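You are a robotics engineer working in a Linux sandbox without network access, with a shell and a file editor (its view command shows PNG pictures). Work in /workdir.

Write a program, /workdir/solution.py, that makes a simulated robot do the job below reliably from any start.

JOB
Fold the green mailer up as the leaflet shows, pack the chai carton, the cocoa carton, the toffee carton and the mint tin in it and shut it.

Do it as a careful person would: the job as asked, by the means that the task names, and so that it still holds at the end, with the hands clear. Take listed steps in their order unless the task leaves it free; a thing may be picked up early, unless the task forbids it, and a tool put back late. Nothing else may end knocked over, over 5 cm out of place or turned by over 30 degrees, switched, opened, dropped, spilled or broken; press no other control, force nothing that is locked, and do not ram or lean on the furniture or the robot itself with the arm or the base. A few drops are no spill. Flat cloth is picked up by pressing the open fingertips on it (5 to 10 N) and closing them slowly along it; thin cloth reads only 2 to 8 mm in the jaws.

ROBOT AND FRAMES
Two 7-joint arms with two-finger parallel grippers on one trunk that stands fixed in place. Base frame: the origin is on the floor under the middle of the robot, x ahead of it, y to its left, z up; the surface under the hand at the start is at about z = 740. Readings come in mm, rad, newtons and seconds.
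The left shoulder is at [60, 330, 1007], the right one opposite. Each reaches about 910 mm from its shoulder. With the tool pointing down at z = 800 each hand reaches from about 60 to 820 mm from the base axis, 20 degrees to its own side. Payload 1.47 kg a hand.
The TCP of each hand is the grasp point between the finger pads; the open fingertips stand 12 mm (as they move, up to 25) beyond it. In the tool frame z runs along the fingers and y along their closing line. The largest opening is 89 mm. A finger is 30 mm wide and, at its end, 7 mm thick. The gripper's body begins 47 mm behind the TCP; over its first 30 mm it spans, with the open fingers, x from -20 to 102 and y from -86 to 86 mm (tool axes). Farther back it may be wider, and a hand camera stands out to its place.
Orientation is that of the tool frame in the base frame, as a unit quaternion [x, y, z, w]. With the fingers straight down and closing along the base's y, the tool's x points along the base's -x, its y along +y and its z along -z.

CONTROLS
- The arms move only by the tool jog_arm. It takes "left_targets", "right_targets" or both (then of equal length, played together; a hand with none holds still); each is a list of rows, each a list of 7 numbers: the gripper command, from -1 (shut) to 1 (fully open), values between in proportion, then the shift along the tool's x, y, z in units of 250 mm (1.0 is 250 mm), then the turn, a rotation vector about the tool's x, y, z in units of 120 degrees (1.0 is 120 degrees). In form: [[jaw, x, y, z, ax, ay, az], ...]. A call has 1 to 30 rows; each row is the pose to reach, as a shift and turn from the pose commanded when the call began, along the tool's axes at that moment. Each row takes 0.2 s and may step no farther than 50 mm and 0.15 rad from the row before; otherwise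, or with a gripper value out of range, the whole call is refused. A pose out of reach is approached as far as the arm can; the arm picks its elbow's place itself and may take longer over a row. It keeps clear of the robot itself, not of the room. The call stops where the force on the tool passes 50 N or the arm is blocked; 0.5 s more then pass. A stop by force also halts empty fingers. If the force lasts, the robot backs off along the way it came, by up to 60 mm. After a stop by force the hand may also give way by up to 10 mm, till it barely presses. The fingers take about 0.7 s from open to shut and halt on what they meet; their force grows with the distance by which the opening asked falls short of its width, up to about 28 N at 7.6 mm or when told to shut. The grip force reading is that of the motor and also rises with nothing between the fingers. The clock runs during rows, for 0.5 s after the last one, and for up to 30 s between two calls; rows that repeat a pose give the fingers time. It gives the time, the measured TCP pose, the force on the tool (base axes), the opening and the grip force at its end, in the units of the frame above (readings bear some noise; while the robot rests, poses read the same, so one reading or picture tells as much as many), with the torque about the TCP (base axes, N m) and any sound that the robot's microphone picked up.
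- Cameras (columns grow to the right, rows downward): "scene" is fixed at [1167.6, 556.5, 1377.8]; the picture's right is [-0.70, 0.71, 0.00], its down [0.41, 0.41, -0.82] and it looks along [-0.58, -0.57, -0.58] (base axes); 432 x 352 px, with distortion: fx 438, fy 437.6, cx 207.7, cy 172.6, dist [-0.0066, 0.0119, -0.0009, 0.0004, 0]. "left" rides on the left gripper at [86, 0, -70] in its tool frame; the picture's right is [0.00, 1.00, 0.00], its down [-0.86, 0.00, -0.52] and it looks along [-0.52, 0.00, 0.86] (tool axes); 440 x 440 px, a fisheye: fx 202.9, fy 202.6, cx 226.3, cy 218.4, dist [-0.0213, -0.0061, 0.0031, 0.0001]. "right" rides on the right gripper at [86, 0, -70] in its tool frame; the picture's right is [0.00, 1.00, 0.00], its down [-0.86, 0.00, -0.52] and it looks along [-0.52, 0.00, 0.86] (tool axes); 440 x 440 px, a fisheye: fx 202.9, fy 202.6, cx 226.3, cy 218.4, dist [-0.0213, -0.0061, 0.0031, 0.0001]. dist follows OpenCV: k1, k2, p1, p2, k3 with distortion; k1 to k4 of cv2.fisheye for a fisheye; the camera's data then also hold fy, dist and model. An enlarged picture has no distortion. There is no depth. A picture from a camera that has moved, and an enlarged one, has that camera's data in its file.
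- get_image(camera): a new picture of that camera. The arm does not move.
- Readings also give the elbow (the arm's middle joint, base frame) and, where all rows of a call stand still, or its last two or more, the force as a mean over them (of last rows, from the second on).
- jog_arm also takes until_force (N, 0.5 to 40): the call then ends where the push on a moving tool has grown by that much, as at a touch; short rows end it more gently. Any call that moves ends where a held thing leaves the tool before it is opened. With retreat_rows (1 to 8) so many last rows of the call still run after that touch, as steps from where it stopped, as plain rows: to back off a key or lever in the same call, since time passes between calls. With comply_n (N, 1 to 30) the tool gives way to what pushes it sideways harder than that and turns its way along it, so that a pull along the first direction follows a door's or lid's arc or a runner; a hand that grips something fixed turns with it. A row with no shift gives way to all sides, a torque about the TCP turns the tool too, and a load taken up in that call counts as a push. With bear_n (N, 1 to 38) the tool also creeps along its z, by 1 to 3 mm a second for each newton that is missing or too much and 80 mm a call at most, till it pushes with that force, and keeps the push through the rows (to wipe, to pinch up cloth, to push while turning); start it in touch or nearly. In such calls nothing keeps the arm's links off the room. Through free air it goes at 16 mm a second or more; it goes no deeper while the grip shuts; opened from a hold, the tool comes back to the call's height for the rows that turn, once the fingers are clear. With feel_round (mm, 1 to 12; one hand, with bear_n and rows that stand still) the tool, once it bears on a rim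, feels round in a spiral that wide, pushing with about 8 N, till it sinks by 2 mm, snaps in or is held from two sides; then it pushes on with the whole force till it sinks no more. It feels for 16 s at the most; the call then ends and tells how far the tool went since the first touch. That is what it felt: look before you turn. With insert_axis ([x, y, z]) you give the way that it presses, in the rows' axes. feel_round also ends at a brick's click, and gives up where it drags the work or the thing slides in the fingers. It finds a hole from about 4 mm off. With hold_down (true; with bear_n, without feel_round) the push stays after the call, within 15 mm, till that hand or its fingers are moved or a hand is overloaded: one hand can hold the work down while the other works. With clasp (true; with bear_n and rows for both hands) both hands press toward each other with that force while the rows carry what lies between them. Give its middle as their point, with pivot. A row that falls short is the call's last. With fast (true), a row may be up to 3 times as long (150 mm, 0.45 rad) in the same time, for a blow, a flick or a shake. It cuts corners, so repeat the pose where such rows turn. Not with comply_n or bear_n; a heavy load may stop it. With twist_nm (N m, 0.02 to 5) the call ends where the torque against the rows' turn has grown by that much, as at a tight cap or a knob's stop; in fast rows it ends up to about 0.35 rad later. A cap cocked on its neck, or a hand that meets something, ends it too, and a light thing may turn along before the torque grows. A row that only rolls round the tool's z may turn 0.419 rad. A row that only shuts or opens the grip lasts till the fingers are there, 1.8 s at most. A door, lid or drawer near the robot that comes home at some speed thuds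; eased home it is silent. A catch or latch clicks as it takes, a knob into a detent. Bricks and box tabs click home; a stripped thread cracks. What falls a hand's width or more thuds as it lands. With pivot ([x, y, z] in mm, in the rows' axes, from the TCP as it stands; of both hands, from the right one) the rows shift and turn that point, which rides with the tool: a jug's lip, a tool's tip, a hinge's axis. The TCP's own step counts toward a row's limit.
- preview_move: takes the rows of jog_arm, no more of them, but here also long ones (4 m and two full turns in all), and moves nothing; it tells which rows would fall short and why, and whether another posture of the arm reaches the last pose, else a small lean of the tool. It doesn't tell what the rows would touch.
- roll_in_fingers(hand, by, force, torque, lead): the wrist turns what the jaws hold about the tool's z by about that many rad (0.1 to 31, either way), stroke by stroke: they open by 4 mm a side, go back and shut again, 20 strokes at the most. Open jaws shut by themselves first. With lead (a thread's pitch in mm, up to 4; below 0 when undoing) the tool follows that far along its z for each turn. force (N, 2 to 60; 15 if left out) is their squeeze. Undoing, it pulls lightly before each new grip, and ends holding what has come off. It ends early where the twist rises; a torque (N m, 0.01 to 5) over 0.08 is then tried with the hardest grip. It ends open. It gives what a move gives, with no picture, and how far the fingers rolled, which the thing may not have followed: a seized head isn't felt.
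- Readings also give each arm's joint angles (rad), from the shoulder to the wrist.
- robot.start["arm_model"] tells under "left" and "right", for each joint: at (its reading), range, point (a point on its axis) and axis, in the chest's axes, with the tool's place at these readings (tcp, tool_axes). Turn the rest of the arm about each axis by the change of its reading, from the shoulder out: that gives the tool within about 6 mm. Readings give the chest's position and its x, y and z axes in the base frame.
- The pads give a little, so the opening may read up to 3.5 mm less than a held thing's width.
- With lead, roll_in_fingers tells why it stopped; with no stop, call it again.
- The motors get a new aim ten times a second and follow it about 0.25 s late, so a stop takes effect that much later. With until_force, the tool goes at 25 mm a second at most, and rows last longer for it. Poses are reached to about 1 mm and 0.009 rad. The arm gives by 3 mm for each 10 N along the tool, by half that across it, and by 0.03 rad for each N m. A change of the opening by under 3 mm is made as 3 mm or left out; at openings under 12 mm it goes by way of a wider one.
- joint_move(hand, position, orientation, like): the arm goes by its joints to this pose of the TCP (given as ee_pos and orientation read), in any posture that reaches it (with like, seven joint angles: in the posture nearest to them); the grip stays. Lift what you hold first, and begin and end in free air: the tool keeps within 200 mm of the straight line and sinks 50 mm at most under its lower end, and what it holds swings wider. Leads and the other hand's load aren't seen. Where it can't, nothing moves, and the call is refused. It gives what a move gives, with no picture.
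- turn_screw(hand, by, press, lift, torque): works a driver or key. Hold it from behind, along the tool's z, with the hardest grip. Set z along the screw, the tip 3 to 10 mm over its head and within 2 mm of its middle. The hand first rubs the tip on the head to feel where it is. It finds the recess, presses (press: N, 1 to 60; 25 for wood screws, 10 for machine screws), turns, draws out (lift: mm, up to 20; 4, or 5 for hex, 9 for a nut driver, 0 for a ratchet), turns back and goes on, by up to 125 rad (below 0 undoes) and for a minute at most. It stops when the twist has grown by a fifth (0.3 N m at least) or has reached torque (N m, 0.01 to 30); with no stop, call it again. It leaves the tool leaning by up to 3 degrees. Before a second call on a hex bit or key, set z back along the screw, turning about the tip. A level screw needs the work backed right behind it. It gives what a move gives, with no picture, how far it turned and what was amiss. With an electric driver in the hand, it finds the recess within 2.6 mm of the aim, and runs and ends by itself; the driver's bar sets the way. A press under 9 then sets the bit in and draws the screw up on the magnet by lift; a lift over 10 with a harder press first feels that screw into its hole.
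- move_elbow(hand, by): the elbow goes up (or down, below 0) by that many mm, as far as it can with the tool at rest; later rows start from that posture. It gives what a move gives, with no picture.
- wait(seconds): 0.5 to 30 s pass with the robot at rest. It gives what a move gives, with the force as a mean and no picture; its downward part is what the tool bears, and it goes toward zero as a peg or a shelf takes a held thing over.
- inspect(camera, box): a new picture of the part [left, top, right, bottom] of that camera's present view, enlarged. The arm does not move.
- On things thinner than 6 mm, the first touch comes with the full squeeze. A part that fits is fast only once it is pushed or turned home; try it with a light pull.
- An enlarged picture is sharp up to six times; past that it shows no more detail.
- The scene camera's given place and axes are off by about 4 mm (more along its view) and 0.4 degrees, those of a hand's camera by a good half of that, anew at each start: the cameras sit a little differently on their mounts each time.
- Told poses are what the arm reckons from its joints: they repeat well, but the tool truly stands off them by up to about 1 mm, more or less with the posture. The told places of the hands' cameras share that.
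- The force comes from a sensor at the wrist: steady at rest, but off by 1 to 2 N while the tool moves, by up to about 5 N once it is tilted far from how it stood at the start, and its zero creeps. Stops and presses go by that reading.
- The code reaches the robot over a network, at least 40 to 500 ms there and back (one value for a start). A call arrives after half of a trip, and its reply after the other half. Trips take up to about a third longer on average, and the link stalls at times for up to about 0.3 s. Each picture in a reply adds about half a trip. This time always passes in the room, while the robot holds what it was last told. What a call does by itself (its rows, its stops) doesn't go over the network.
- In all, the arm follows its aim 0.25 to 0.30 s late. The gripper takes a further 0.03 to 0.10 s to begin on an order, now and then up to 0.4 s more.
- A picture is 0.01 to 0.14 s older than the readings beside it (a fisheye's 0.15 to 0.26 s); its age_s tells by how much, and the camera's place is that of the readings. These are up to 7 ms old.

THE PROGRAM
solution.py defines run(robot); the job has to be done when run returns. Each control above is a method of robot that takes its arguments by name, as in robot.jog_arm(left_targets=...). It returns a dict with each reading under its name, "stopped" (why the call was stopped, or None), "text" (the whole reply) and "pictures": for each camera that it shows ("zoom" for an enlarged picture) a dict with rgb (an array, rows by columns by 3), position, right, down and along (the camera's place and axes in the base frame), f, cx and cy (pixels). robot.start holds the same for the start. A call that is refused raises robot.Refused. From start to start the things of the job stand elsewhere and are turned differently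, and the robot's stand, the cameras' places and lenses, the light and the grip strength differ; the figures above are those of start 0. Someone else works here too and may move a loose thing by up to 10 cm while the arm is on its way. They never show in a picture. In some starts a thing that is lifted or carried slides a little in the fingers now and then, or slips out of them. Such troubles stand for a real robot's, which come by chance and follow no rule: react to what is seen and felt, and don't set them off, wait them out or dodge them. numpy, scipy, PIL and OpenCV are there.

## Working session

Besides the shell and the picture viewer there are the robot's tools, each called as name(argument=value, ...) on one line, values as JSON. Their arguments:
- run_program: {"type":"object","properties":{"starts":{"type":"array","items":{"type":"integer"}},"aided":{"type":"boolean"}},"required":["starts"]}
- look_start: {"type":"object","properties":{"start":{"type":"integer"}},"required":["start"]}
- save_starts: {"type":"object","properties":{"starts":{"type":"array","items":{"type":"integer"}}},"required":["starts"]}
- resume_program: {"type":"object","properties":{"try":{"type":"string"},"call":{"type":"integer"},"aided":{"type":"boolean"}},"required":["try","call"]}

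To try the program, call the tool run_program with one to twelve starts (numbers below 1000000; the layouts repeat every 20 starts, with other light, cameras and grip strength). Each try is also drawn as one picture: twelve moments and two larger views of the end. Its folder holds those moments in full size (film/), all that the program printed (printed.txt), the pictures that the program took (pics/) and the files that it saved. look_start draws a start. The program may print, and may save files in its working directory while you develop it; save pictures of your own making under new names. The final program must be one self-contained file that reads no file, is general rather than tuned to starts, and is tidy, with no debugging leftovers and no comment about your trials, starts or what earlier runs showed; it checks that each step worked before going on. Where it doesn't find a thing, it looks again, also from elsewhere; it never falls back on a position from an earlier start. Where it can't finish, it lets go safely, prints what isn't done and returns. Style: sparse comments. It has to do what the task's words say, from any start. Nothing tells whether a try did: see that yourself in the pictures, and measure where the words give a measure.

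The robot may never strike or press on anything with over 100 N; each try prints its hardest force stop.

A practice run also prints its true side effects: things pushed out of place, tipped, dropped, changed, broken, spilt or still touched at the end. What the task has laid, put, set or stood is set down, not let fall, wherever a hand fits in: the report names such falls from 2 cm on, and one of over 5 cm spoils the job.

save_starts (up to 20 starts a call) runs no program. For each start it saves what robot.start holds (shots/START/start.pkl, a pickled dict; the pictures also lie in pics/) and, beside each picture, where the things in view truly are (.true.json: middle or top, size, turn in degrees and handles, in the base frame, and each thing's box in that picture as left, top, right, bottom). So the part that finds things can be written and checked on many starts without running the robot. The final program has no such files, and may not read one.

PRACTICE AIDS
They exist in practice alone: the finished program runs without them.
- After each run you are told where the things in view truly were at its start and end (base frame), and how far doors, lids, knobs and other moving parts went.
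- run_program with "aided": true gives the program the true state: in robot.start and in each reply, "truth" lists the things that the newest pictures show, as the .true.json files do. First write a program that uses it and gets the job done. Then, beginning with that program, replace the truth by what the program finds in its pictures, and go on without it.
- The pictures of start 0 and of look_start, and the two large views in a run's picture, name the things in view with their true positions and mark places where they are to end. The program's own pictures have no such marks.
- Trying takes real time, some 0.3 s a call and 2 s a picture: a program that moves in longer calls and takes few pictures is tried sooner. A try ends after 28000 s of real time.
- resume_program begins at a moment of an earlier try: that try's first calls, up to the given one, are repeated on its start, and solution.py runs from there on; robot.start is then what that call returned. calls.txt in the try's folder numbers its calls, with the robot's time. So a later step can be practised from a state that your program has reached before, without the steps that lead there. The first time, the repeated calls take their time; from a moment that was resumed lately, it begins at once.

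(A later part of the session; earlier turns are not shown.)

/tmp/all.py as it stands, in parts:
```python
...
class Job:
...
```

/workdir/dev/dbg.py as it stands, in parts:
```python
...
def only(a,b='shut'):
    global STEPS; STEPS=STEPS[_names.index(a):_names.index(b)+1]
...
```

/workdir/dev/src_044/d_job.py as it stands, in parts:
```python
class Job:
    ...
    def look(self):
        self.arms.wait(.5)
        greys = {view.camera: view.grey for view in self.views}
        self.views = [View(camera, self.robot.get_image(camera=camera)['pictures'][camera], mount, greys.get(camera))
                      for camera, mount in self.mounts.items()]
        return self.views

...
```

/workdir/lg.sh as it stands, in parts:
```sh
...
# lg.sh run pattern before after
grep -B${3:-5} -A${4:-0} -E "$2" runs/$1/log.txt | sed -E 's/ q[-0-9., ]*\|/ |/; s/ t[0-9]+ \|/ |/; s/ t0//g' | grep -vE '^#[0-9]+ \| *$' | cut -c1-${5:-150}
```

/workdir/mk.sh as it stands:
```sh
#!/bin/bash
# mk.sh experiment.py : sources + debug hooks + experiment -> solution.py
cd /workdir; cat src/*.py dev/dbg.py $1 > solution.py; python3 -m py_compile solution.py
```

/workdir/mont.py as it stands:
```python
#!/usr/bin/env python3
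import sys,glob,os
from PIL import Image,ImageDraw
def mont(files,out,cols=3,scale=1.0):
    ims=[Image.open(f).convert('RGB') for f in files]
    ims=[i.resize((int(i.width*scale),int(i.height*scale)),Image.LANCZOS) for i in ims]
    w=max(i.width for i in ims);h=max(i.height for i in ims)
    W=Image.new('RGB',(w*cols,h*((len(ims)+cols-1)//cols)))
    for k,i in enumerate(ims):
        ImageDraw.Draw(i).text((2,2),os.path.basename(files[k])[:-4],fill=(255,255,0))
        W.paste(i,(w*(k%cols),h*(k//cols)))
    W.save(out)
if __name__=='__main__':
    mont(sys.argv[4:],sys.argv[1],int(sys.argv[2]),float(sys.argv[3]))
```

View /tmp/m.png

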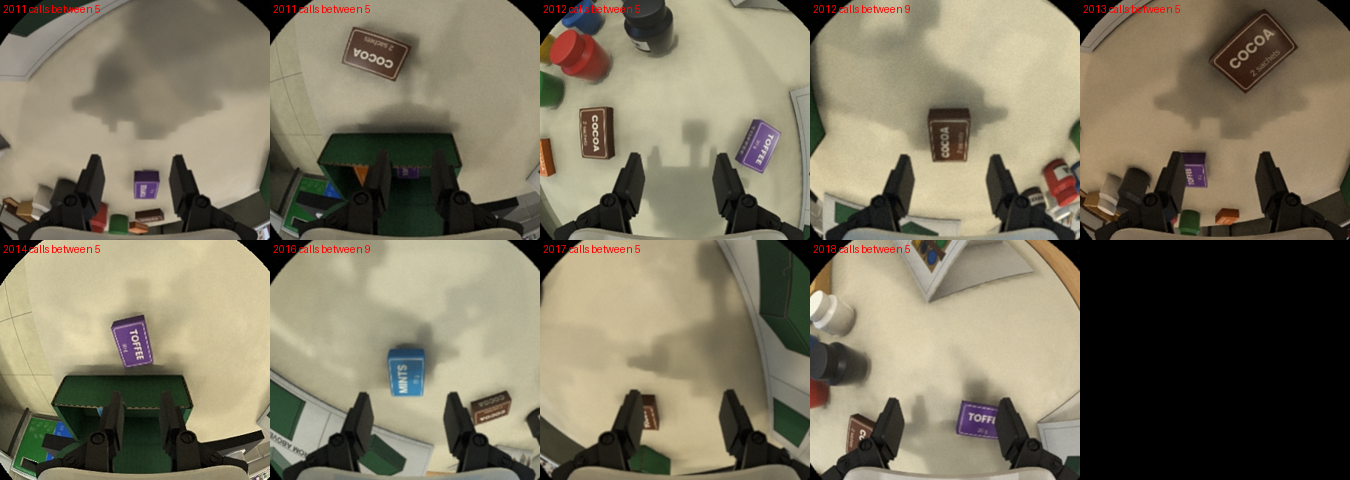

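run_program(starts=[3000,3001,3002,3003,3004,3005,3006,3007,3008,3009], aided=false)

```text
start 3000: the program ran to its end; ended at 692 s after 438 calls; force stops 0; side effects: none; picture: runs/045_start3000/film.png
truly, at the start (base frame, mm): green mailer middle [598.0, 99.0, 741.0], turned -169.0 degrees; chai carton middle [819.0, 47.0, 751.0], turned -152.0 degrees; green mailer inside top [599.0, 95.0, 743.0], turned -169.0 degrees; cocoa carton middle [753.0, -141.0, 750.0], turned -87.0 degrees; toffee carton middle [818.0, -46.0, 750.0], turned 98.0 degrees; mint tin middle [873.0, -157.0, 749.0], turned -69.0 degrees; green mailer right front ear middle [478.0, 157.0, 741.0], turned to -0.0 degrees (shut 90.0, open 0.0); green mailer right wall top middle [451.0, 71.0, 741.0], turned to -0.0 degrees (shut 90.0, open 0.0); green mailer right outer wall middle [483.0, 77.0, 741.0], turned to -0.0 degrees (shut 90.0, open 0.0); green mailer right inner wall middle [420.0, 65.0, 741.0], turned to -0.0 degrees (shut 90.0, open 0.0); leaflet middle [571.0, -339.0, 873.0], turned -180.0 degrees; green mailer front wall middle [583.0, 178.0, 741.0], turned to 0.0 degrees (shut 90.0, open 0.0); green mailer right back ear middle [507.0, 1.0, 741.0], turned to 0.0 degrees (shut 90.0, open 0.0); green mailer right lid wing middle [532.0, -76.0, 741.0], turned to 0.0 degrees (shut 90.0, open 0.0); green mailer back wall middle [613.0, 20.0, 741.0], turned to -0.0 degrees (shut 90.0, open 0.0); green mailer tuck flap middle [642.0, -131.0, 741.0], turned to -0.0 degrees (shut 90.0, open 0.0)
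truly, at the end (base frame, mm): green mailer right wall top middle [473.0, 200.0, 800.0], turned to 89.2 degrees (shut 90.0, open 0.0); leaflet middle [571.0, -339.0, 873.0], turned -180.0 degrees; green mailer right outer wall middle [473.0, 203.0, 771.0], turned to 89.5 degrees (shut 90.0, open 0.0); green mailer right lid wing middle [472.0, 190.0, 777.0], turned to 94.2 degrees (shut 90.0, open 0.0); green mailer lid middle [473.0, 115.0, 798.0], turned to 90.4 degrees (shut 90.0, open 0.0); green mailer front wall middle [525.0, 115.0, 770.0], turned to 89.2 degrees (shut 90.0, open 0.0); green mailer left wall top middle [473.0, 30.0, 800.0], turned to 88.1 degrees (shut 90.0, open 0.0); green mailer left inner wall middle [473.0, 33.0, 772.0], turned to 91.2 degrees (shut 90.0, open 0.0); green mailer left outer wall middle [473.0, 26.0, 771.0], turned to 89.5 degrees (shut 90.0, open 0.0)
truly, parts that move: green mailer right front ear turns from 90 (shut) to 0 (open) degrees: -0 at the start, -27.8 to 159.4 on the way, 89.4 at the end; green mailer right wall top turns from 90 (shut) to 0 (open) degrees: -0 at the start, -1.2 to 99.3 on the way, 89.2 at the end; green mailer right outer wall turns from 90 (shut) to 0 (open) degrees: -0 at the start, -4.1 to 90.5 on the way, 89.5 at the end; green mailer right inner wall turns from 90 (shut) to 0 (open) degrees: -0 at the start, -0.8 to 110.2 on the way, 90.1 at the end; green mailer front wall turns from 90 (shut) to 0 (open) degrees: 0 at the start, -0.2 to 148.1 on the way, 89.2 at the end; green mailer right back ear turns from 90 (shut) to 0 (open) degrees: 0 at the start, -1.1 to 158.9 on the way, 89.4 at the end; green mailer right lid wing turns from 90 (shut) to 0 (open) degrees: 0 at the start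, 0 to 163.2 on the way, 94.2 at the end; green mailer back wall turns from 90 (shut) to 0 (open) degrees: -0 at the start, -0 to 136.6 on the way, 91.2 at the end
The mailer is folded, packed and shut.

start 3001: the program ran to its end; ended at 655 s after 441 calls; force stops 0; side effects: none; picture: runs/045_start3001/film.png
truly, at the start (base frame, mm): green mailer middle [497.0, 28.0, 741.0], turned 155.0 degrees; chai carton middle [798.0, 111.0, 751.0], turned -144.0 degrees; green mailer inside top [495.0, 24.0, 743.0], turned 155.0 degrees; cocoa carton middle [688.0, 152.0, 750.0], turned 146.0 degrees; toffee carton middle [766.0, -128.0, 750.0], turned 83.0 degrees; mint tin middle [798.0, 31.0, 749.0], turned 78.0 degrees; leaflet middle [554.0, -332.0, 873.0], turned -175.0 degrees; green mailer right front ear middle [434.0, 146.0, 741.0], turned to -0.0 degrees (shut 90.0, open 0.0); green mailer front wall middle [531.0, 100.0, 741.0], turned to 0.0 degrees (shut 90.0, open 0.0); green mailer tuck flap middle [396.0, -184.0, 741.0], turned to -0.0 degrees (shut 90.0, open 0.0); green mailer left lid wing middle [517.0, -158.0, 741.0], turned to 0.0 degrees (shut 90.0, open 0.0); green mailer lid middle [428.0, -116.0, 741.0], turned to -0.0 degrees (shut 90.0, open 0.0); green mailer right outer wall middle [391.0, 79.0, 741.0], turned to -0.0 degrees (shut 90.0, open 0.0); green mailer left back ear middle [560.0, -90.0, 741.0], turned to 0.0 degrees (shut 90.0, open 0.0); green mailer left front ear middle [628.0, 53.0, 741.0], turned to -0.0 degrees (shut 90.0, open 0.0); green mailer right wall top middle [362.0, 92.0, 741.0], turned to -0.0 degrees (shut 90.0, open 0.0)
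truly, at the end (base frame, mm): green mailer right wall top middle [477.0, 196.0, 799.0], turned to 90.9 degrees (shut 90.0, open 0.0); leaflet middle [554.0, -332.0, 873.0], turned -175.0 degrees; green mailer right outer wall middle [477.0, 200.0, 771.0], turned to 89.5 degrees (shut 90.0, open 0.0); green mailer right lid wing middle [476.0, 187.0, 776.0], turned to 92.4 degrees (shut 90.0, open 0.0); green mailer lid middle [477.0, 111.0, 797.0], turned to 91.2 degrees (shut 90.0, open 0.0); green mailer front wall middle [529.0, 112.0, 770.0], turned to 89.2 degrees (shut 90.0, open 0.0); green mailer back wall middle [427.0, 111.0, 771.0], turned to 91.2 degrees (shut 90.0, open 0.0); green mailer left wall top middle [478.0, 26.0, 800.0], turned to 90.4 degrees (shut 90.0, open 0.0); green mailer left inner wall middle [478.0, 30.0, 771.0], turned to 88.9 degrees (shut 90.0, open 0.0); green mailer left outer wall middle [478.0, 23.0, 771.0], turned to 89.5 degrees (shut 90.0, open 0.0)
truly, parts that move: green mailer right front ear turns from 90 (shut) to 0 (open) degrees: -0 at the start, -27.8 to 158.1 on the way, 89.4 at the end; green mailer front wall turns from 90 (shut) to 0 (open) degrees: 0 at the start, 0 to 148.4 on the way, 89.2 at the end; green mailer tuck flap turns from 90 (shut) to 0 (open) degrees: -0 at the start, -0 to 123.4 on the way, 88.3 at the end; green mailer left lid wing turns from 90 (shut) to 0 (open) degrees: 0 at the start, 0 to 164.6 on the way, 94.1 at the end; green mailer lid turns from 90 (shut) to 0 (open) degrees: -0 at the start, -0.9 to 91.3 on the way, 91.2 at the end; green mailer right outer wall turns from 90 (shut) to 0 (open) degrees: -0 at the start, -4.2 to 90.5 on the way, 89.5 at the end; green mailer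 left back ear turns from 90 (shut) to 0 (open) degrees: 0 at the start, -1.3 to 159.1 on the way, 89.5 at the end; green mailer left front ear turns from 90 (shut) to 0 (open) degrees: -0 at the start, -27.8 to 155.7 on the way, 89.4 at the end
The mailer is folded, packed and shut.

start 3002: the program ran to its end; ended at 715 s after 411 calls; force stops 0; side effects: none; picture: runs/045_start3002/film.png
truly, at the start (base frame, mm): green mailer middle [559.0, -13.0, 741.0], turned 175.0 degrees; chai carton middle [789.0, 96.0, 751.0], turned 172.0 degrees; green mailer inside top [558.0, -17.0, 743.0], turned 175.0 degrees; cocoa carton middle [823.0, -92.0, 750.0], turned 50.0 degrees; toffee carton middle [806.0, -215.0, 750.0], turned -107.0 degrees; mint tin middle [719.0, -179.0, 749.0], turned 124.0 degrees; green mailer right front ear middle [459.0, 75.0, 741.0], turned to -0.0 degrees (shut 90.0, open 0.0); green mailer right lid wing middle [447.0, -164.0, 741.0], turned to 0.0 degrees (shut 90.0, open 0.0); green mailer right inner wall middle [378.0, 3.0, 741.0], turned to -0.0 degrees (shut 90.0, open 0.0); green mailer right wall top middle [409.0, 0.0, 741.0], turned to -0.0 degrees (shut 90.0, open 0.0); green mailer right outer wall middle [442.0, -3.0, 741.0], turned to -0.0 degrees (shut 90.0, open 0.0); green mailer right back ear middle [445.0, -83.0, 741.0], turned to 0.0 degrees (shut 90.0, open 0.0); green mailer tuck flap middle [538.0, -247.0, 741.0], turned to -0.0 degrees (shut 90.0, open 0.0); green mailer lid middle [545.0, -172.0, 741.0], turned to -0.0 degrees (shut 90.0, open 0.0); leaflet middle [565.0, -434.0, 873.0], turned 178.0 degrees; green mailer front wall middle [566.0, 67.0, 741.0], turned to 0.0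 degrees (shut 90.0, open 0.0)
truly, at the end (base frame, mm): green mailer right wall top middle [488.0, 98.0, 800.0], turned to 89.7 degrees (shut 90.0, open 0.0); leaflet middle [565.0, -434.0, 873.0], turned 178.0 degrees; green mailer right outer wall middle [488.0, 101.0, 771.0], turned to 89.5 degrees (shut 90.0, open 0.0); green mailer lid middle [485.0, 13.0, 798.0], turned to 91.0 degrees (shut 90.0, open 0.0); green mailer front wall middle [538.0, 11.0, 770.0], turned to 89.3 degrees (shut 90.0, open 0.0); green mailer left wall top middle [484.0, -72.0, 800.0], turned to 87.4 degrees (shut 90.0, open 0.0); green mailer left inner wall middle [484.0, -69.0, 772.0], turned to 91.9 degrees (shut 90.0, open 0.0); green mailer left outer wall middle [484.0, -76.0, 771.0], turned to 89.5 degrees (shut 90.0, open 0.0)
truly, parts that move: green mailer right front ear turns from 90 (shut) to 0 (open) degrees: -0 at the start, -27.8 to 161.1 on the way, 89.4 at the end; green mailer right lid wing turns from 90 (shut) to 0 (open) degrees: 0 at the start, 0 to 165.3 on the way, 94.9 at the end; green mailer right inner wall turns from 90 (shut) to 0 (open) degrees: -0 at the start, -1.1 to 109.6 on the way, 89.6 at the end; green mailer right wall top turns from 90 (shut) to 0 (open) degrees: -0 at the start, -1.5 to 99.3 on the way, 89.7 at the end; green mailer right outer wall turns from 90 (shut) to 0 (open) degrees: -0 at the start, -4.4 to 90.5 on the way, 89.5 at the end; green mailer right back ear turns from 90 (shut) to 0 (open) degrees: 0 at the start, -1.4 to 156.9 on the way, 90 at the end; green mailer tuck flap turns from 90 (shut) to 0 (open) degrees: -0 at the start, -0.2 to 122.4 on the way, 88.5 at the end; green mailer lid turns from 90 (shut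) to 0 (open) degrees: -0 at the start, -1 to 91.1 on the way, 91 at the end
The mailer is folded, packed and shut.

start 3003: the program ran to its end; ended at 733 s after 439 calls; force stops 0; side effects: none; picture: runs/045_start3003/film.png
truly, at the start (base frame, mm): green mailer middle [502.0, 108.0, 741.0], turned 176.0 degrees; chai carton middle [775.0, 148.0, 751.0], turned 76.0 degrees; green mailer inside top [502.0, 104.0, 743.0], turned 176.0 degrees; cocoa carton middle [749.0, -79.0, 750.0], turned -170.0 degrees; toffee carton middle [772.0, -7.0, 750.0], turned 163.0 degrees; mint tin middle [654.0, -178.0, 749.0], turned 172.0 degrees; leaflet middle [501.0, -344.0, 873.0], turned -180.0 degrees; green mailer tuck flap middle [485.0, -126.0, 741.0], turned to -0.0 degrees (shut 90.0, open 0.0); green mailer right front ear middle [400.0, 194.0, 741.0], turned to -0.0 degrees (shut 90.0, open 0.0); green mailer lid middle [490.0, -51.0, 741.0], turned to -0.0 degrees (shut 90.0, open 0.0); green mailer right lid wing middle [392.0, -45.0, 741.0], turned to 0.0 degrees (shut 90.0, open 0.0); green mailer right outer wall middle [385.0, 116.0, 741.0], turned to -0.0 degrees (shut 90.0, open 0.0); green mailer front wall middle [508.0, 188.0, 741.0], turned to 0.0 degrees (shut 90.0, open 0.0); green mailer right wall top middle [352.0, 119.0, 741.0], turned to -0.0 degrees (shut 90.0, open 0.0); green mailer right inner wall middle [321.0, 121.0, 741.0], turned to -0.0 degrees (shut 90.0, open 0.0); green mailer left lid wing middle [588.0, -59.0, 741.0], turned to 0.0 degrees (shut 90.0, open 0.0)
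truly, at the end (base frame, mm): green mailer right wall top middle [491.0, 200.0, 800.0], turned to 89.5 degrees (shut 90.0, open 0.0); green mailer right outer wall middle [491.0, 204.0, 771.0], turned to 89.5 degrees (shut 90.0, open 0.0); green mailer right lid wing middle [490.0, 191.0, 777.0], turned to 92.5 degrees (shut 90.0, open 0.0); leaflet middle [501.0, -344.0, 873.0], turned -180.0 degrees; green mailer lid middle [491.0, 115.0, 798.0], turned to 90.0 degrees (shut 90.0, open 0.0); green mailer tuck flap middle [540.0, 115.0, 772.0], turned to 89.6 degrees (shut 90.0, open 0.0); green mailer front wall middle [543.0, 115.0, 770.0], turned to 89.1 degrees (shut 90.0, open 0.0); green mailer left wall top middle [491.0, 30.0, 800.0], turned to 88.5 degrees (shut 90.0, open 0.0); green mailer left inner wall middle [491.0, 34.0, 772.0], turned to 90.8 degrees (shut 90.0, open 0.0); green mailer left outer wall middle [491.0, 27.0, 771.0], turned to 89.5 degrees (shut 90.0, open 0.0)
truly, parts that move: green mailer tuck flap turns from 90 (shut) to 0 (open) degrees: -0 at the start, -0.1 to 128 on the way, 89.6 at the end; green mailer right front ear turns from 90 (shut) to 0 (open) degrees: -0 at the start, -27.8 to 161.8 on the way, 89.4 at the end; green mailer lid turns from 90 (shut) to 0 (open) degrees: -0 at the start, -0.8 to 90 on the way, 90 at the end; green mailer right lid wing turns from 90 (shut) to 0 (open) degrees: 0 at the start, 0 to 161.7 on the way, 92.5 at the end; green mailer right outer wall turns from 90 (shut) to 0 (open) degrees: -0 at the start, -3.7 to 90.5 on the way, 89.5 at the end; green mailer front wall turns from 90 (shut) to 0 (open) degrees: 0 at the start, -0.1 to 148.4 on the way, 89.1 at the end; green mailer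 right wall top turns from 90 (shut) to 0 (open) degrees: -0 at the start, -1.1 to 99.2 on the way, 89.5 at the end; green mailer right inner wall turns from 90 (shut) to 0 (open) degrees: -0 at the start, -0.7 to 109.3 on the way, 89.8 at the end
The mailer is folded, packed and shut.

start 3004: the program ran to its end; ended at 745 s after 425 calls; force stops 0; side effects: none; picture: runs/045_start3004/film.png
truly, at the start (base frame, mm): green mailer middle [506.0, 83.0, 741.0], turned 177.0 degrees; chai carton middle [814.0, 161.0, 751.0], turned 113.0 degrees; green mailer inside top [505.0, 79.0, 743.0], turned 177.0 degrees; cocoa carton middle [710.0, -47.0, 750.0], turned 23.0 degrees; toffee carton middle [791.0, -142.0, 750.0], turned 22.0 degrees; mint tin middle [798.0, 66.0, 749.0], turned 85.0 degrees; leaflet middle [541.0, -317.0, 873.0], turned -179.0 degrees; green mailer tuck flap middle [494.0, -152.0, 741.0], turned to -0.0 degrees (shut 90.0, open 0.0); green mailer lid middle [498.0, -77.0, 741.0], turned to -0.0 degrees (shut 90.0, open 0.0); green mailer right lid wing middle [400.0, -72.0, 741.0], turned to 0.0 degrees (shut 90.0, open 0.0); green mailer left lid wing middle [596.0, -82.0, 741.0], turned to 0.0 degrees (shut 90.0, open 0.0); green mailer right front ear middle [402.0, 167.0, 741.0], turned to -0.0 degrees (shut 90.0, open 0.0); green mailer back wall middle [502.0, 2.0, 741.0], turned to -0.0 degrees (shut 90.0, open 0.0); green mailer front wall middle [509.0, 163.0, 741.0], turned to 0.0 degrees (shut 90.0, open 0.0); green mailer right back ear middle [394.0, 9.0, 741.0], turned to 0.0 degrees (shut 90.0, open 0.0); green mailer right outer wall middle [388.0, 88.0, 741.0], turned to -0.0 degrees (shut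 90.0, open 0.0)
truly, at the end (base frame, mm): green mailer middle [472.0, 112.0, 741.0], turned 90.0 degrees; green mailer right wall top middle [472.0, 197.0, 800.0], turned to 89.8 degrees (shut 90.0, open 0.0); leaflet middle [541.0, -317.0, 873.0], turned -179.0 degrees; green mailer right outer wall middle [472.0, 200.0, 771.0], turned to 89.5 degrees (shut 90.0, open 0.0); green mailer right inner wall middle [472.0, 193.0, 771.0], turned to 89.5 degrees (shut 90.0, open 0.0); green mailer lid middle [472.0, 112.0, 798.0], turned to 90.7 degrees (shut 90.0, open 0.0); green mailer front wall middle [524.0, 112.0, 770.0], turned to 89.2 degrees (shut 90.0, open 0.0); green mailer tuck flap middle [521.0, 112.0, 771.0], turned to 88.9 degrees (shut 90.0, open 0.0); green mailer back wall middle [421.0, 112.0, 771.0], turned to 91.2 degrees (shut 90.0, open 0.0); green mailer left wall top middle [473.0, 27.0, 800.0], turned to 90.2 degrees (shut 90.0, open 0.0); green mailer left inner wall middle [473.0, 31.0, 771.0], turned to 89.1 degrees (shut 90.0, open 0.0); green mailer left outer wall middle [473.0, 23.0, 771.0], turned to 89.5 degrees (shut 90.0, open 0.0)
truly, parts that move: green mailer tuck flap turns from 90 (shut) to 0 (open) degrees: -0 at the start, -0 to 123.9 on the way, 88.9 at the end; green mailer lid turns from 90 (shut) to 0 (open) degrees: -0 at the start, -1.4 to 90.7 on the way, 90.7 at the end; green mailer right lid wing turns from 90 (shut) to 0 (open) degrees: 0 at the start, 0 to 162.3 on the way, 93.1 at the end; green mailer left lid wing turns from 90 (shut) to 0 (open) degrees: 0 at the start, 0 to 164.9 on the way, 94.7 at the end; green mailer right front ear turns from 90 (shut) to 0 (open) degrees: -0 at the start, -27.8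 to 161.1 on the way, 89.4 at the end; green mailer back wall turns from 90 (shut) to 0 (open) degrees: -0 at the start, -0.1 to 136.4 on the way, 91.2 at the end; green mailer front wall turns from 90 (shut) to 0 (open) degrees: 0 at the start, 0 to 148.5 on the way, 89.2 at the end; green mailer right back ear turns from 90 (shut) to 0 (open) degrees: 0 at the start, -0.8 to 156.6 on the way, 89.4 at the end
The mailer is folded, packed and shut.

start 3005: the program ran to its end; ended at 766 s after 425 calls; force stops 0; side effects: none; picture: runs/045_start3005/film.png
truly, at the start (base frame, mm): green mailer middle [476.0, 83.0, 741.0], turned 175.0 degrees; chai carton middle [761.0, -144.0, 751.0], turned -167.0 degrees; green mailer inside top [475.0, 79.0, 743.0], turned 175.0 degrees; cocoa carton middle [780.0, 99.0, 750.0], turned -168.0 degrees; toffee carton middle [676.0, -38.0, 750.0], turned 179.0 degrees; mint tin middle [890.0, -154.0, 749.0], turned -101.0 degrees; green mailer left front ear middle [590.0, 152.0, 741.0], turned to -0.0 degrees (shut 90.0, open 0.0); green mailer front wall middle [483.0, 163.0, 741.0], turned to 0.0 degrees (shut 90.0, open 0.0); leaflet middle [510.0, -322.0, 873.0], turned -180.0 degrees; green mailer left outer wall middle [593.0, 72.0, 741.0], turned to -0.0 degrees (shut 90.0, open 0.0); green mailer left wall top middle [625.0, 69.0, 741.0], turned to -0.0 degrees (shut 90.0, open 0.0); green mailer tuck flap middle [454.0, -151.0, 741.0], turned to -0.0 degrees (shut 90.0, open 0.0); green mailer left inner wall middle [656.0, 66.0, 741.0], turned to -0.0 degrees (shut 90.0, open 0.0); green mailer right front ear middle [376.0, 171.0, 741.0], turned to -0.0 degrees (shut 90.0, open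 0.0); green mailer lid middle [461.0, -76.0, 741.0], turned to -0.0 degrees (shut 90.0, open 0.0); green mailer right lid wing middle [363.0, -67.0, 741.0], turned to 0.0 degrees (shut 90.0, open 0.0)
truly, at the end (base frame, mm): green mailer middle [470.0, 116.0, 741.0], turned 90.0 degrees; green mailer right wall top middle [470.0, 201.0, 800.0], turned to 88.7 degrees (shut 90.0, open 0.0); leaflet middle [510.0, -322.0, 873.0], turned -180.0 degrees; green mailer right outer wall middle [470.0, 204.0, 771.0], turned to 89.5 degrees (shut 90.0, open 0.0); green mailer lid middle [470.0, 116.0, 798.0], turned to 90.4 degrees (shut 90.0, open 0.0); green mailer front wall middle [522.0, 116.0, 770.0], turned to 89.3 degrees (shut 90.0, open 0.0); green mailer back wall middle [419.0, 116.0, 771.0], turned to 91.1 degrees (shut 90.0, open 0.0); green mailer left wall top middle [470.0, 31.0, 800.0], turned to 88.1 degrees (shut 90.0, open 0.0); green mailer left inner wall middle [470.0, 34.0, 772.0], turned to 91.2 degrees (shut 90.0, open 0.0); green mailer left outer wall middle [470.0, 27.0, 771.0], turned to 89.5 degrees (shut 90.0, open 0.0)
truly, parts that move: green mailer left front ear turns from 90 (shut) to 0 (open) degrees: -0 at the start, -28.2 to 156.9 on the way, 89.4 at the end; green mailer front wall turns from 90 (shut) to 0 (open) degrees: 0 at the start, 0 to 148.6 on the way, 89.3 at the end; green mailer left outer wall turns from 90 (shut) to 0 (open) degrees: -0 at the start, -0 to 90.5 on the way, 89.5 at the end; green mailer left wall top turns from 90 (shut) to 0 (open) degrees: -0 at the start, -0 to 90.3 on the way, 88.1 at the end; green mailer tuck flap turns from 90 (shut) to 0 (open) degrees: -0 at the start, -0.3 to 122.8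 on the way, 89.2 at the end; green mailer left inner wall turns from 90 (shut) to 0 (open) degrees: -0 at the start, -0 to 110.7 on the way, 91.2 at the end; green mailer right front ear turns from 90 (shut) to 0 (open) degrees: -0 at the start, -28.2 to 158.5 on the way, 89.4 at the end; green mailer lid turns from 90 (shut) to 0 (open) degrees: -0 at the start, -0.6 to 90.5 on the way, 90.4 at the end
The mailer is folded, packed and shut.

start 3006: the program ran to its end; ended at 689 s after 450 calls; force stops 0; side effects: none; picture: runs/045_start3006/film.png
truly, at the start (base frame, mm): green mailer middle [487.0, 80.0, 741.0], turned 138.0 degrees; chai carton middle [740.0, 167.0, 751.0], turned 54.0 degrees; green mailer inside top [484.0, 77.0, 743.0], turned 138.0 degrees; cocoa carton middle [757.0, -4.0, 750.0], turned 4.0 degrees; toffee carton middle [649.0, -152.0, 750.0], turned -141.0 degrees; mint tin middle [730.0, -114.0, 749.0], turned 166.0 degrees; green mailer right wall top middle [376.0, 181.0, 741.0], turned to -0.0 degrees (shut 90.0, open 0.0); green mailer right front ear middle [461.0, 211.0, 741.0], turned to -0.0 degrees (shut 90.0, open 0.0); green mailer right inner wall middle [353.0, 202.0, 741.0], turned to -0.0 degrees (shut 90.0, open 0.0); green mailer right outer wall middle [400.0, 159.0, 741.0], turned to -0.0 degrees (shut 90.0, open 0.0); green mailer tuck flap middle [329.0, -93.0, 741.0], turned to -0.0 degrees (shut 90.0, open 0.0); green mailer lid middle [380.0, -38.0, 741.0], turned to -0.0 degrees (shut 90.0, open 0.0); green mailer left lid wing middle [452.0, -104.0, 741.0], turned to 0.0 degrees (shut 90.0, open 0.0); green mailer right back ear middle [354.0, 94.0, 741.0], turned to 0.0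 degrees (shut 90.0, open 0.0); green mailer front wall middle [541.0, 140.0, 741.0], turned to 0.0 degrees (shut 90.0, open 0.0); green mailer back wall middle [433.0, 21.0, 741.0], turned to -0.0 degrees (shut 90.0, open 0.0)
truly, at the end (base frame, mm): green mailer right wall top middle [473.0, 202.0, 799.0], turned to 92.7 degrees (shut 90.0, open 0.0); leaflet middle [546.0, -329.0, 873.0], turned -174.0 degrees; green mailer right outer wall middle [473.0, 206.0, 771.0], turned to 89.5 degrees (shut 90.0, open 0.0); green mailer right inner wall middle [473.0, 199.0, 771.0], turned to 86.6 degrees (shut 90.0, open 0.0); green mailer lid middle [472.0, 117.0, 797.0], turned to 91.4 degrees (shut 90.0, open 0.0); green mailer front wall middle [525.0, 117.0, 770.0], turned to 89.3 degrees (shut 90.0, open 0.0); green mailer back wall middle [422.0, 117.0, 771.0], turned to 91.1 degrees (shut 90.0, open 0.0); green mailer left wall top middle [472.0, 32.0, 800.0], turned to 88.2 degrees (shut 90.0, open 0.0); green mailer left inner wall middle [472.0, 36.0, 772.0], turned to 91.0 degrees (shut 90.0, open 0.0); green mailer left outer wall middle [472.0, 29.0, 771.0], turned to 89.5 degrees (shut 90.0, open 0.0)
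truly, parts that move: green mailer right wall top turns from 90 (shut) to 0 (open) degrees: -0 at the start, -1.3 to 99 on the way, 92.7 at the end; green mailer right front ear turns from 90 (shut) to 0 (open) degrees: -0 at the start, -29 to 162.2 on the way, 89.4 at the end; green mailer right inner wall turns from 90 (shut) to 0 (open) degrees: -0 at the start, -1 to 103.2 on the way, 86.6 at the end; green mailer right outer wall turns from 90 (shut) to 0 (open) degrees: -0 at the start, -4.3 to 90.5 on the way, 89.5 at the end; green mailer tuck flap turns from 90 (shut) to 0 (open) degrees: -0 at the start, -0 to 123.5 on the way, 88.1 at the end; green mailer lid turns from 90 (shut) to 0 (open) degrees: -0 at the start, -1 to 91.5 on the way, 91.4 at the end; green mailer left lid wing turns from 90 (shut) to 0 (open) degrees: 0 at the start, 0 to 162.2 on the way, 93.5 at the end; green mailer right back ear turns from 90 (shut) to 0 (open) degrees: 0 at the start, -1 to 157.3 on the way, 89.4 at the end
The mailer is folded, packed and shut.

start 3007: the program ran to its end; ended at 58 s after 40 calls; force stops 1, the hardest at 50 N; side effects: none; picture: runs/045_start3007/film.png
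truly, at the start (base frame, mm): green mailer middle [521.0, -86.0, 741.0], turned 30.0 degrees; chai carton middle [881.0, -280.0, 751.0], turned -121.0 degrees; green mailer inside top [519.0, -82.0, 743.0], turned 30.0 degrees; cocoa carton middle [799.0, -17.0, 750.0], turned 133.0 degrees; toffee carton middle [817.0, -117.0, 750.0], turned 93.0 degrees; mint tin middle [719.0, -222.0, 749.0], turned -20.0 degrees; green mailer tuck flap middle [405.0, 118.0, 741.0], turned to -0.0 degrees (shut 90.0, open 0.0); green mailer lid middle [442.0, 52.0, 741.0], turned to -0.0 degrees (shut 90.0, open 0.0); green mailer right lid wing middle [527.0, 102.0, 741.0], turned to 0.0 degrees (shut 90.0, open 0.0); leaflet middle [499.0, -416.0, 873.0], turned 179.0 degrees; green mailer back wall middle [481.0, -16.0, 741.0], turned to -0.0 degrees (shut 90.0, open 0.0); green mailer left lid wing middle [357.0, 4.0, 741.0], turned to 0.0 degrees (shut 90.0, open 0.0); green mailer right back ear middle [575.0, 36.0, 741.0], turned to 0.0 degrees (shut 90.0, open 0.0); green mailer left inner wall middle [364.0, -176.0, 741.0], turned to -0.0 degrees (shut 90.0, open 0.0); green mailer left front ear middle [468.0, -208.0, 741.0], turned to -0.0 degrees (shut 90.0, open 0.0); green mailer left wall top middle [391.0, -160.0, 741.0], turned to -0.0 degrees (shut 90.0, open 0.0)
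truly, at the end (base frame, mm): green mailer middle [519.0, -41.0, 741.0], turned 63.0 degrees; chai carton middle [881.0, -280.0, 751.0], turned -121.0 degrees; green mailer inside top [515.0, -39.0, 743.0], turned 63.0 degrees; cocoa carton middle [799.0, -17.0, 750.0], turned 133.0 degrees; toffee carton middle [817.0, -117.0, 750.0], turned 93.0 degrees; mint tin middle [719.0, -222.0, 749.0], turned -20.0 degrees; green mailer right lid wing middle [421.0, 119.0, 742.0], turned to 0.3 degrees (shut 90.0, open 0.0); green mailer left outer wall middle [466.0, -146.0, 742.0], turned to 0.0 degrees (shut 90.0, open 0.0); green mailer left front ear middle [541.0, -172.0, 742.0], turned to 0.1 degrees (shut 90.0, open 0.0); green mailer lid middle [376.0, 31.0, 742.0], turned to -0.0 degrees (shut 90.0, open 0.0); green mailer right back ear middle [497.0, 91.0, 742.0], turned to 0.2 degrees (shut 90.0, open 0.0); green mailer back wall middle [447.0, -4.0, 742.0], turned to 0.0 degrees (shut 90.0, open 0.0); green mailer left wall top middle [451.0, -175.0, 742.0], turned to 0.0 degrees (shut 90.0, open 0.0); green mailer front wall middle [590.0, -77.0, 742.0], turned to 0.2 degrees (shut 90.0, open 0.0); green mailer left inner wall middle [437.0, -203.0, 742.0], turned to 0.0 degrees (shut 90.0, open 0.0); green mailer left back ear middle [400.0, -101.0, 742.0], turned to 0.2 degrees (shut 90.0, open 0.0)
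truly, parts that move: green mailer tuck flap turns from 90 (shut) to 0 (open) degrees: -0 at the start, -0 to 0.1 on the way, 0.1 at the end; green mailer lid turns from 90 (shut) to 0 (open) degrees: -0 at the start, -0 to -0 on the way, -0 at the end; green mailer right lid wing turns from 90 (shut) to 0 (open) degrees: 0 at the start, 0 to 0.3 on the way, 0.3 at the end; green mailer back wall turns from 90 (shut) to 0 (open) degrees: -0 at the start, -0 to -0 on the way, 0 at the end; green mailer left lid wing turns from 90 (shut) to 0 (open) degrees: 0 at the start, 0 to 0.1 on the way, 0.1 at the end; green mailer right back ear turns from 90 (shut) to 0 (open) degrees: 0 at the start, 0 to 0.4 on the way, 0.2 at the end; green mailer left inner wall turns from 90 (shut) to 0 (open) degrees: -0 at the start, -0 to -0 on the way, 0 at the end; green mailer left front ear turns from 90 (shut) to 0 (open) degrees: -0 at the start, -0 to 0.1 on the way, 0.1 at the end
Not done: raising the front wall, raising the back wall, locking the right wall, locking the left wall, packing the goods, folding the lid's flaps, shutting the lid (stopped in row 12 (right hand): the force on the tool passed its limit at 50 N (the readings are from after the stop); the commanded pose is now the measured one).

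start 3008: the program ran to its end; ended at 668 s after 421 calls; force stops 0; side effects: none; picture: runs/045_start3008/film.png
truly, at the start (base frame, mm): green mailer middle [488.0, -58.0, 741.0], turned -179.0 degrees; chai carton middle [711.0, -154.0, 751.0], turned 68.0 degrees; green mailer inside top [488.0, -62.0, 743.0], turned -179.0 degrees; cocoa carton middle [888.0, -259.0, 750.0], turned 91.0 degrees; toffee carton middle [725.0, -268.0, 750.0], turned 114.0 degrees; mint tin middle [810.0, -225.0, 749.0], turned -132.0 degrees; green mailer front wall middle [486.0, 22.0, 741.0], turned to 0.0 degrees (shut 90.0, open 0.0); green mailer right front ear middle [378.0, 18.0, 741.0], turned to -0.0 degrees (shut 90.0, open 0.0); green mailer left front ear middle [593.0, 23.0, 741.0], turned to -0.0 degrees (shut 90.0, open 0.0); green mailer right outer wall middle [370.0, -61.0, 741.0], turned to -0.0 degrees (shut 90.0, open 0.0); green mailer right wall top middle [338.0, -62.0, 741.0], turned to -0.0 degrees (shut 90.0, open 0.0); green mailer left outer wall middle [605.0, -56.0, 741.0], turned to -0.0 degrees (shut 90.0, open 0.0); green mailer back wall middle [489.0, -139.0, 741.0], turned to -0.0 degrees (shut 90.0, open 0.0); green mailer right inner wall middle [306.0, -62.0, 741.0], turned to -0.0 degrees (shut 90.0, open 0.0); green mailer right back ear middle [382.0, -140.0, 741.0], turned to 0.0 degrees (shut 90.0, open 0.0); green mailer left wall top middle [637.0, -55.0, 741.0], turned to -0.0 degrees (shut 90.0, open 0.0)
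truly, at the end (base frame, mm): green mailer right wall top middle [485.0, 99.0, 799.0], turned to 91.0 degrees (shut 90.0, open 0.0); leaflet middle [573.0, -447.0, 873.0], turned -180.0 degrees; green mailer right outer wall middle [484.0, 102.0, 771.0], turned to 89.5 degrees (shut 90.0, open 0.0); green mailer right lid wing middle [484.0, 90.0, 778.0], turned to 92.5 degrees (shut 90.0, open 0.0); green mailer lid middle [487.0, 14.0, 799.0], turned to 89.8 degrees (shut 90.0, open 0.0); green mailer tuck flap middle [536.0, 15.0, 772.0], turned to 89.8 degrees (shut 90.0, open 0.0); green mailer front wall middle [539.0, 15.0, 770.0], turned to 89.2 degrees (shut 90.0, open 0.0); green mailer back wall middle [436.0, 12.0, 771.0], turned to 91.1 degrees (shut 90.0, open 0.0); green mailer left wall top middle [489.0, -72.0, 800.0], turned to 89.3 degrees (shut 90.0, open 0.0); green mailer left inner wall middle [489.0, -68.0, 771.0], turned to 90.0 degrees (shut 90.0, open 0.0); green mailer left outer wall middle [490.0, -75.0, 771.0], turned to 89.5 degrees (shut 90.0, open 0.0)
truly, parts that move: green mailer front wall turns from 90 (shut) to 0 (open) degrees: 0 at the start, -0.1 to 148.4 on the way, 89.2 at the end; green mailer right front ear turns from 90 (shut) to 0 (open) degrees: -0 at the start, -27.8 to 158.2 on the way, 89.4 at the end; green mailer left front ear turns from 90 (shut) to 0 (open) degrees: -0 at the start, -27.8 to 158.8 on the way, 89.4 at the end; green mailer right outer wall turns from 90 (shut) to 0 (open) degrees: -0 at the start, -3.9 to 90.5 on the way, 89.5 at the end; green mailer right wall top turns from 90 (shut) to 0 (open) degrees: -0 at the start, -1.1 to 99.3 on the way, 91 at the end; green mailer left outer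 wall turns from 90 (shut) to 0 (open) degrees: -0 at the start, -0.6 to 90.5 on the way, 89.5 at the end; green mailer back wall turns from 90 (shut) to 0 (open) degrees: -0 at the start, -0 to 136.6 on the way, 91.1 at the end; green mailer right inner wall turns from 90 (shut) to 0 (open) degrees: -0 at the start, -0.8 to 108.8 on the way, 88.2 at the end
The mailer is folded, packed and shut.

start 3009: the program ran to its end; ended at 81 s after 49 calls; force stops 1, the hardest at 50 N; side effects: none; picture: runs/045_start3009/film.png
truly, at the start (base frame, mm): green mailer middle [508.0, -51.0, 741.0], turned 26.0 degrees; chai carton middle [821.0, 71.0, 751.0], turned 111.0 degrees; green mailer inside top [506.0, -47.0, 743.0], turned 26.0 degrees; cocoa carton middle [814.0, -291.0, 750.0], turned -136.0 degrees; toffee carton middle [774.0, -83.0, 750.0], turned -56.0 degrees; mint tin middle [766.0, -209.0, 749.0], turned -36.0 degrees; leaflet middle [509.0, -394.0, 873.0], turned -175.0 degrees; green mailer lid middle [437.0, 92.0, 741.0], turned to -0.0 degrees (shut 90.0, open 0.0); green mailer tuck flap middle [404.0, 160.0, 741.0], turned to -0.0 degrees (shut 90.0, open 0.0); green mailer right lid wing middle [526.0, 136.0, 741.0], turned to 0.0 degrees (shut 90.0, open 0.0); green mailer back wall middle [472.0, 22.0, 741.0], turned to -0.0 degrees (shut 90.0, open 0.0); green mailer left lid wing middle [349.0, 49.0, 741.0], turned to 0.0 degrees (shut 90.0, open 0.0); green mailer right back ear middle [569.0, 67.0, 741.0], turned to 0.0 degrees (shut 90.0, open 0.0); green mailer left back ear middle [376.0, -27.0, 741.0], turned to 0.0 degrees (shut 90.0, open 0.0); green mailer right outer wall middle [613.0, 1.0,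 741.0], turned to -0.0 degrees (shut 90.0, open 0.0); green mailer right wall top middle [642.0, 15.0, 741.0], turned to -0.0 degrees (shut 90.0, open 0.0)
truly, at the end (base frame, mm): green mailer middle [546.0, 18.0, 742.0], turned 110.0 degrees; chai carton middle [821.0, 71.0, 751.0], turned 111.0 degrees; green mailer inside top [542.0, 16.0, 743.0], turned 110.0 degrees; cocoa carton middle [814.0, -291.0, 750.0], turned -136.0 degrees; toffee carton middle [774.0, -83.0, 750.0], turned -56.0 degrees; mint tin middle [766.0, -209.0, 749.0], turned -36.0 degrees; green mailer left lid wing middle [431.0, -130.0, 742.0], turned to 0.2 degrees (shut 90.0, open 0.0); green mailer lid middle [397.0, -38.0, 741.0], turned to 0.0 degrees (shut 90.0, open 0.0); green mailer right front ear middle [583.0, 146.0, 742.0], turned to 0.4 degrees (shut 90.0, open 0.0); green mailer right outer wall middle [505.0, 128.0, 742.0], turned to 0.2 degrees (shut 90.0, open 0.0); green mailer front wall middle [621.0, 46.0, 742.0], turned to 0.2 degrees (shut 90.0, open 0.0); green mailer left back ear middle [510.0, -111.0, 742.0], turned to 0.1 degrees (shut 90.0, open 0.0); green mailer back wall middle [471.0, -11.0, 742.0], turned to -0.0 degrees (shut 90.0, open 0.0); green mailer right wall top middle [494.0, 158.0, 742.0], turned to 0.1 degrees (shut 90.0, open 0.0); green mailer tuck flap middle [326.0, -64.0, 742.0], turned to 0.2 degrees (shut 90.0, open 0.0); green mailer right back ear middle [434.0, 91.0, 742.0], turned to 0.0 degrees (shut 90.0, open 0.0)
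truly, parts that move: green mailer lid turns from 90 (shut) to 0 (open) degrees: -0 at the start, -0 to -0 on the way, 0 at the end; green mailer tuck flap turns from 90 (shut) to 0 (open) degrees: -0 at the start, -0 to 0.2 on the way, 0.2 at the end; green mailer right lid wing turns from 90 (shut) to 0 (open) degrees: 0 at the start, 0 to 0.3 on the way, 0.3 at the end; green mailer back wall turns from 90 (shut) to 0 (open) degrees: -0 at the start, -0 to -0 on the way, -0 at the end; green mailer left lid wing turns from 90 (shut) to 0 (open) degrees: 0 at the start, 0 to 0.2 on the way, 0.2 at the end; green mailer right back ear turns from 90 (shut) to 0 (open) degrees: 0 at the start, 0 to 0.3 on the way, 0 at the end; green mailer left back ear turns from 90 (shut) to 0 (open) degrees: 0 at the start, 0 to 0.2 on the way, 0.1 at the end; green mailer right outer wall turns from 90 (shut) to 0 (open) degrees: -0 at the start, -0 to 0.2 on the way, 0.2 at the end
Not done: raising the front wall, raising the back wall, locking the right wall, locking the left wall, packing the goods, folding the lid's flaps, shutting the lid (stopped in row 6 (left hand): the force on the tool passed its limit at 50 N (the readings are from after the stop); the commanded pose is now the measured one).
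```

```bash
cd /workdir; for s in 3007 3009; do tail -26 runs/045_start$s/calls.txt | sed 's/ s /:/; s/jog_arm/j/; s/get_image/i/' | tr '\n' ';'; echo; ls runs/045_start$s/film | tr '\n' ' '; done; python3 mont.py /tmp/m.png 4 .6 $(ls runs/045_start3007/film/* | tail -4) $(ls runs/045_start3009/film/* | tail -4)
```

```text
15 17.4:i;16 17.7:i;17 18.0:i;18 25.0:j;19 26.1:joint_move;20 28.3:j;21 29.2:j;22 30.2:j;23 31.2:j;24 32.8:j;25 34.3:j;26 35.5:wait;27 35.8:i;28 36.1:i;29 36.4:i;30 42.1:j;31 43.0:j;32 44.0:j;33 45.0:j;34 45.9:j;35 46.9:j;36 49.9:j;37 51.7:j;38 54.1:j;39 55.8:j;40 58.2:j;
00_0s.png 01_5s.png 02_11s.png 03_11s.png 04_17s.png 05_17s.png 06_30s.png 07_36s.png 08_36s.png 09_42s.png 10_56s.png 11_58s.png 24 38.5:j;25 41.9:j;26 43.8:j;27 45.3:wait;28 45.8:i;29 46.3:i;30 46.9:i;31 50.9:j;32 52.2:j;33 53.3:j;34 54.5:j;35 55.6:j;36 56.8:j;37 58.1:j;38 59.2:j;39 62.6:j;40 64.5:j;41 65.9:wait;42 66.3:i;43 66.9:i;44 67.5:i;45 72.0:j;46 74.0:j;47 76.6:j;48 78.5:j;49 81.2:j;
00_0s.png 01_7s.png 02_12s.png 03_20s.png 04_22s.png 05_37s.png 06_44s.png 07_51s.png 08_57s.png 09_66s.png 10_72s.png 11_81s.png 
```

View /tmp/m.png

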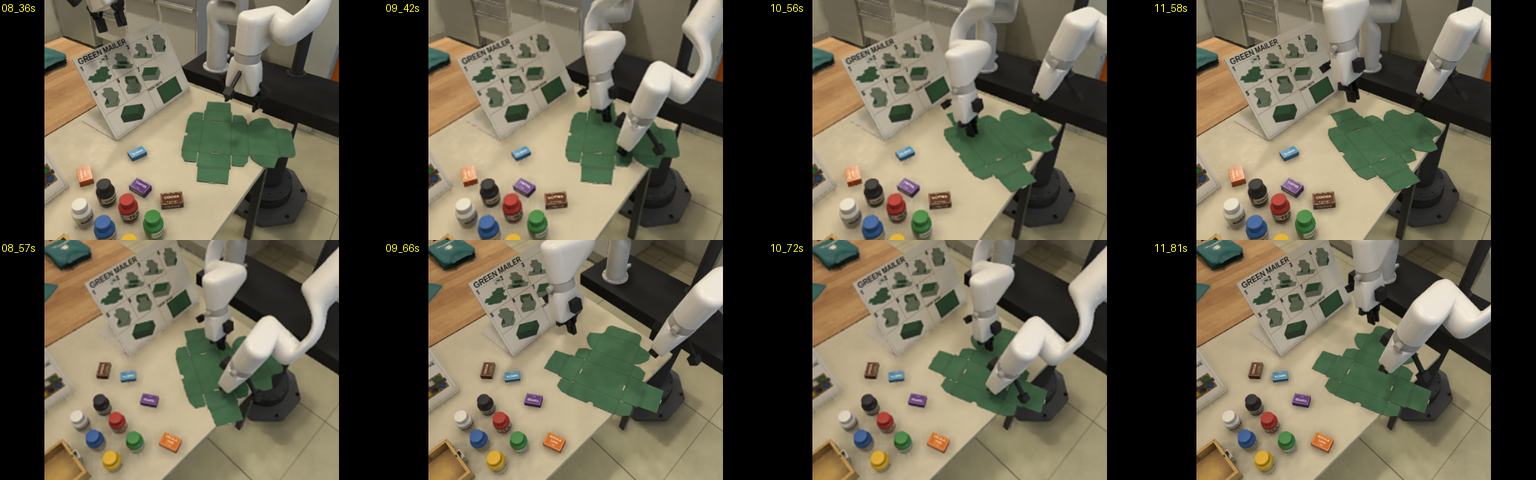

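```bash
cd /workdir && cat /tmp/none.py; cat > /tmp/ex.py <<'E'
JOINTS=1
only('survey','fold_front')
Job.reach_wall=lambda s,e:True
Job.raise_wall=lambda s,e,m:None
E
./mk.sh /tmp/ex.py; grep -h "@spin+7" runs/04[13]*/log.txt | sed -E 's/ q[-0-9., ]*\|.*//; s/ t[0-9]+ \|/ |/' | grep -E "F[-0-9]+,[-0-9]+,[2-9]" | head -8
```

```text
JOINTS=1
#43 |L 34,-30,7 o0 F0,-1,-0 |R -34,126,8 o0 F-0,3,7
```

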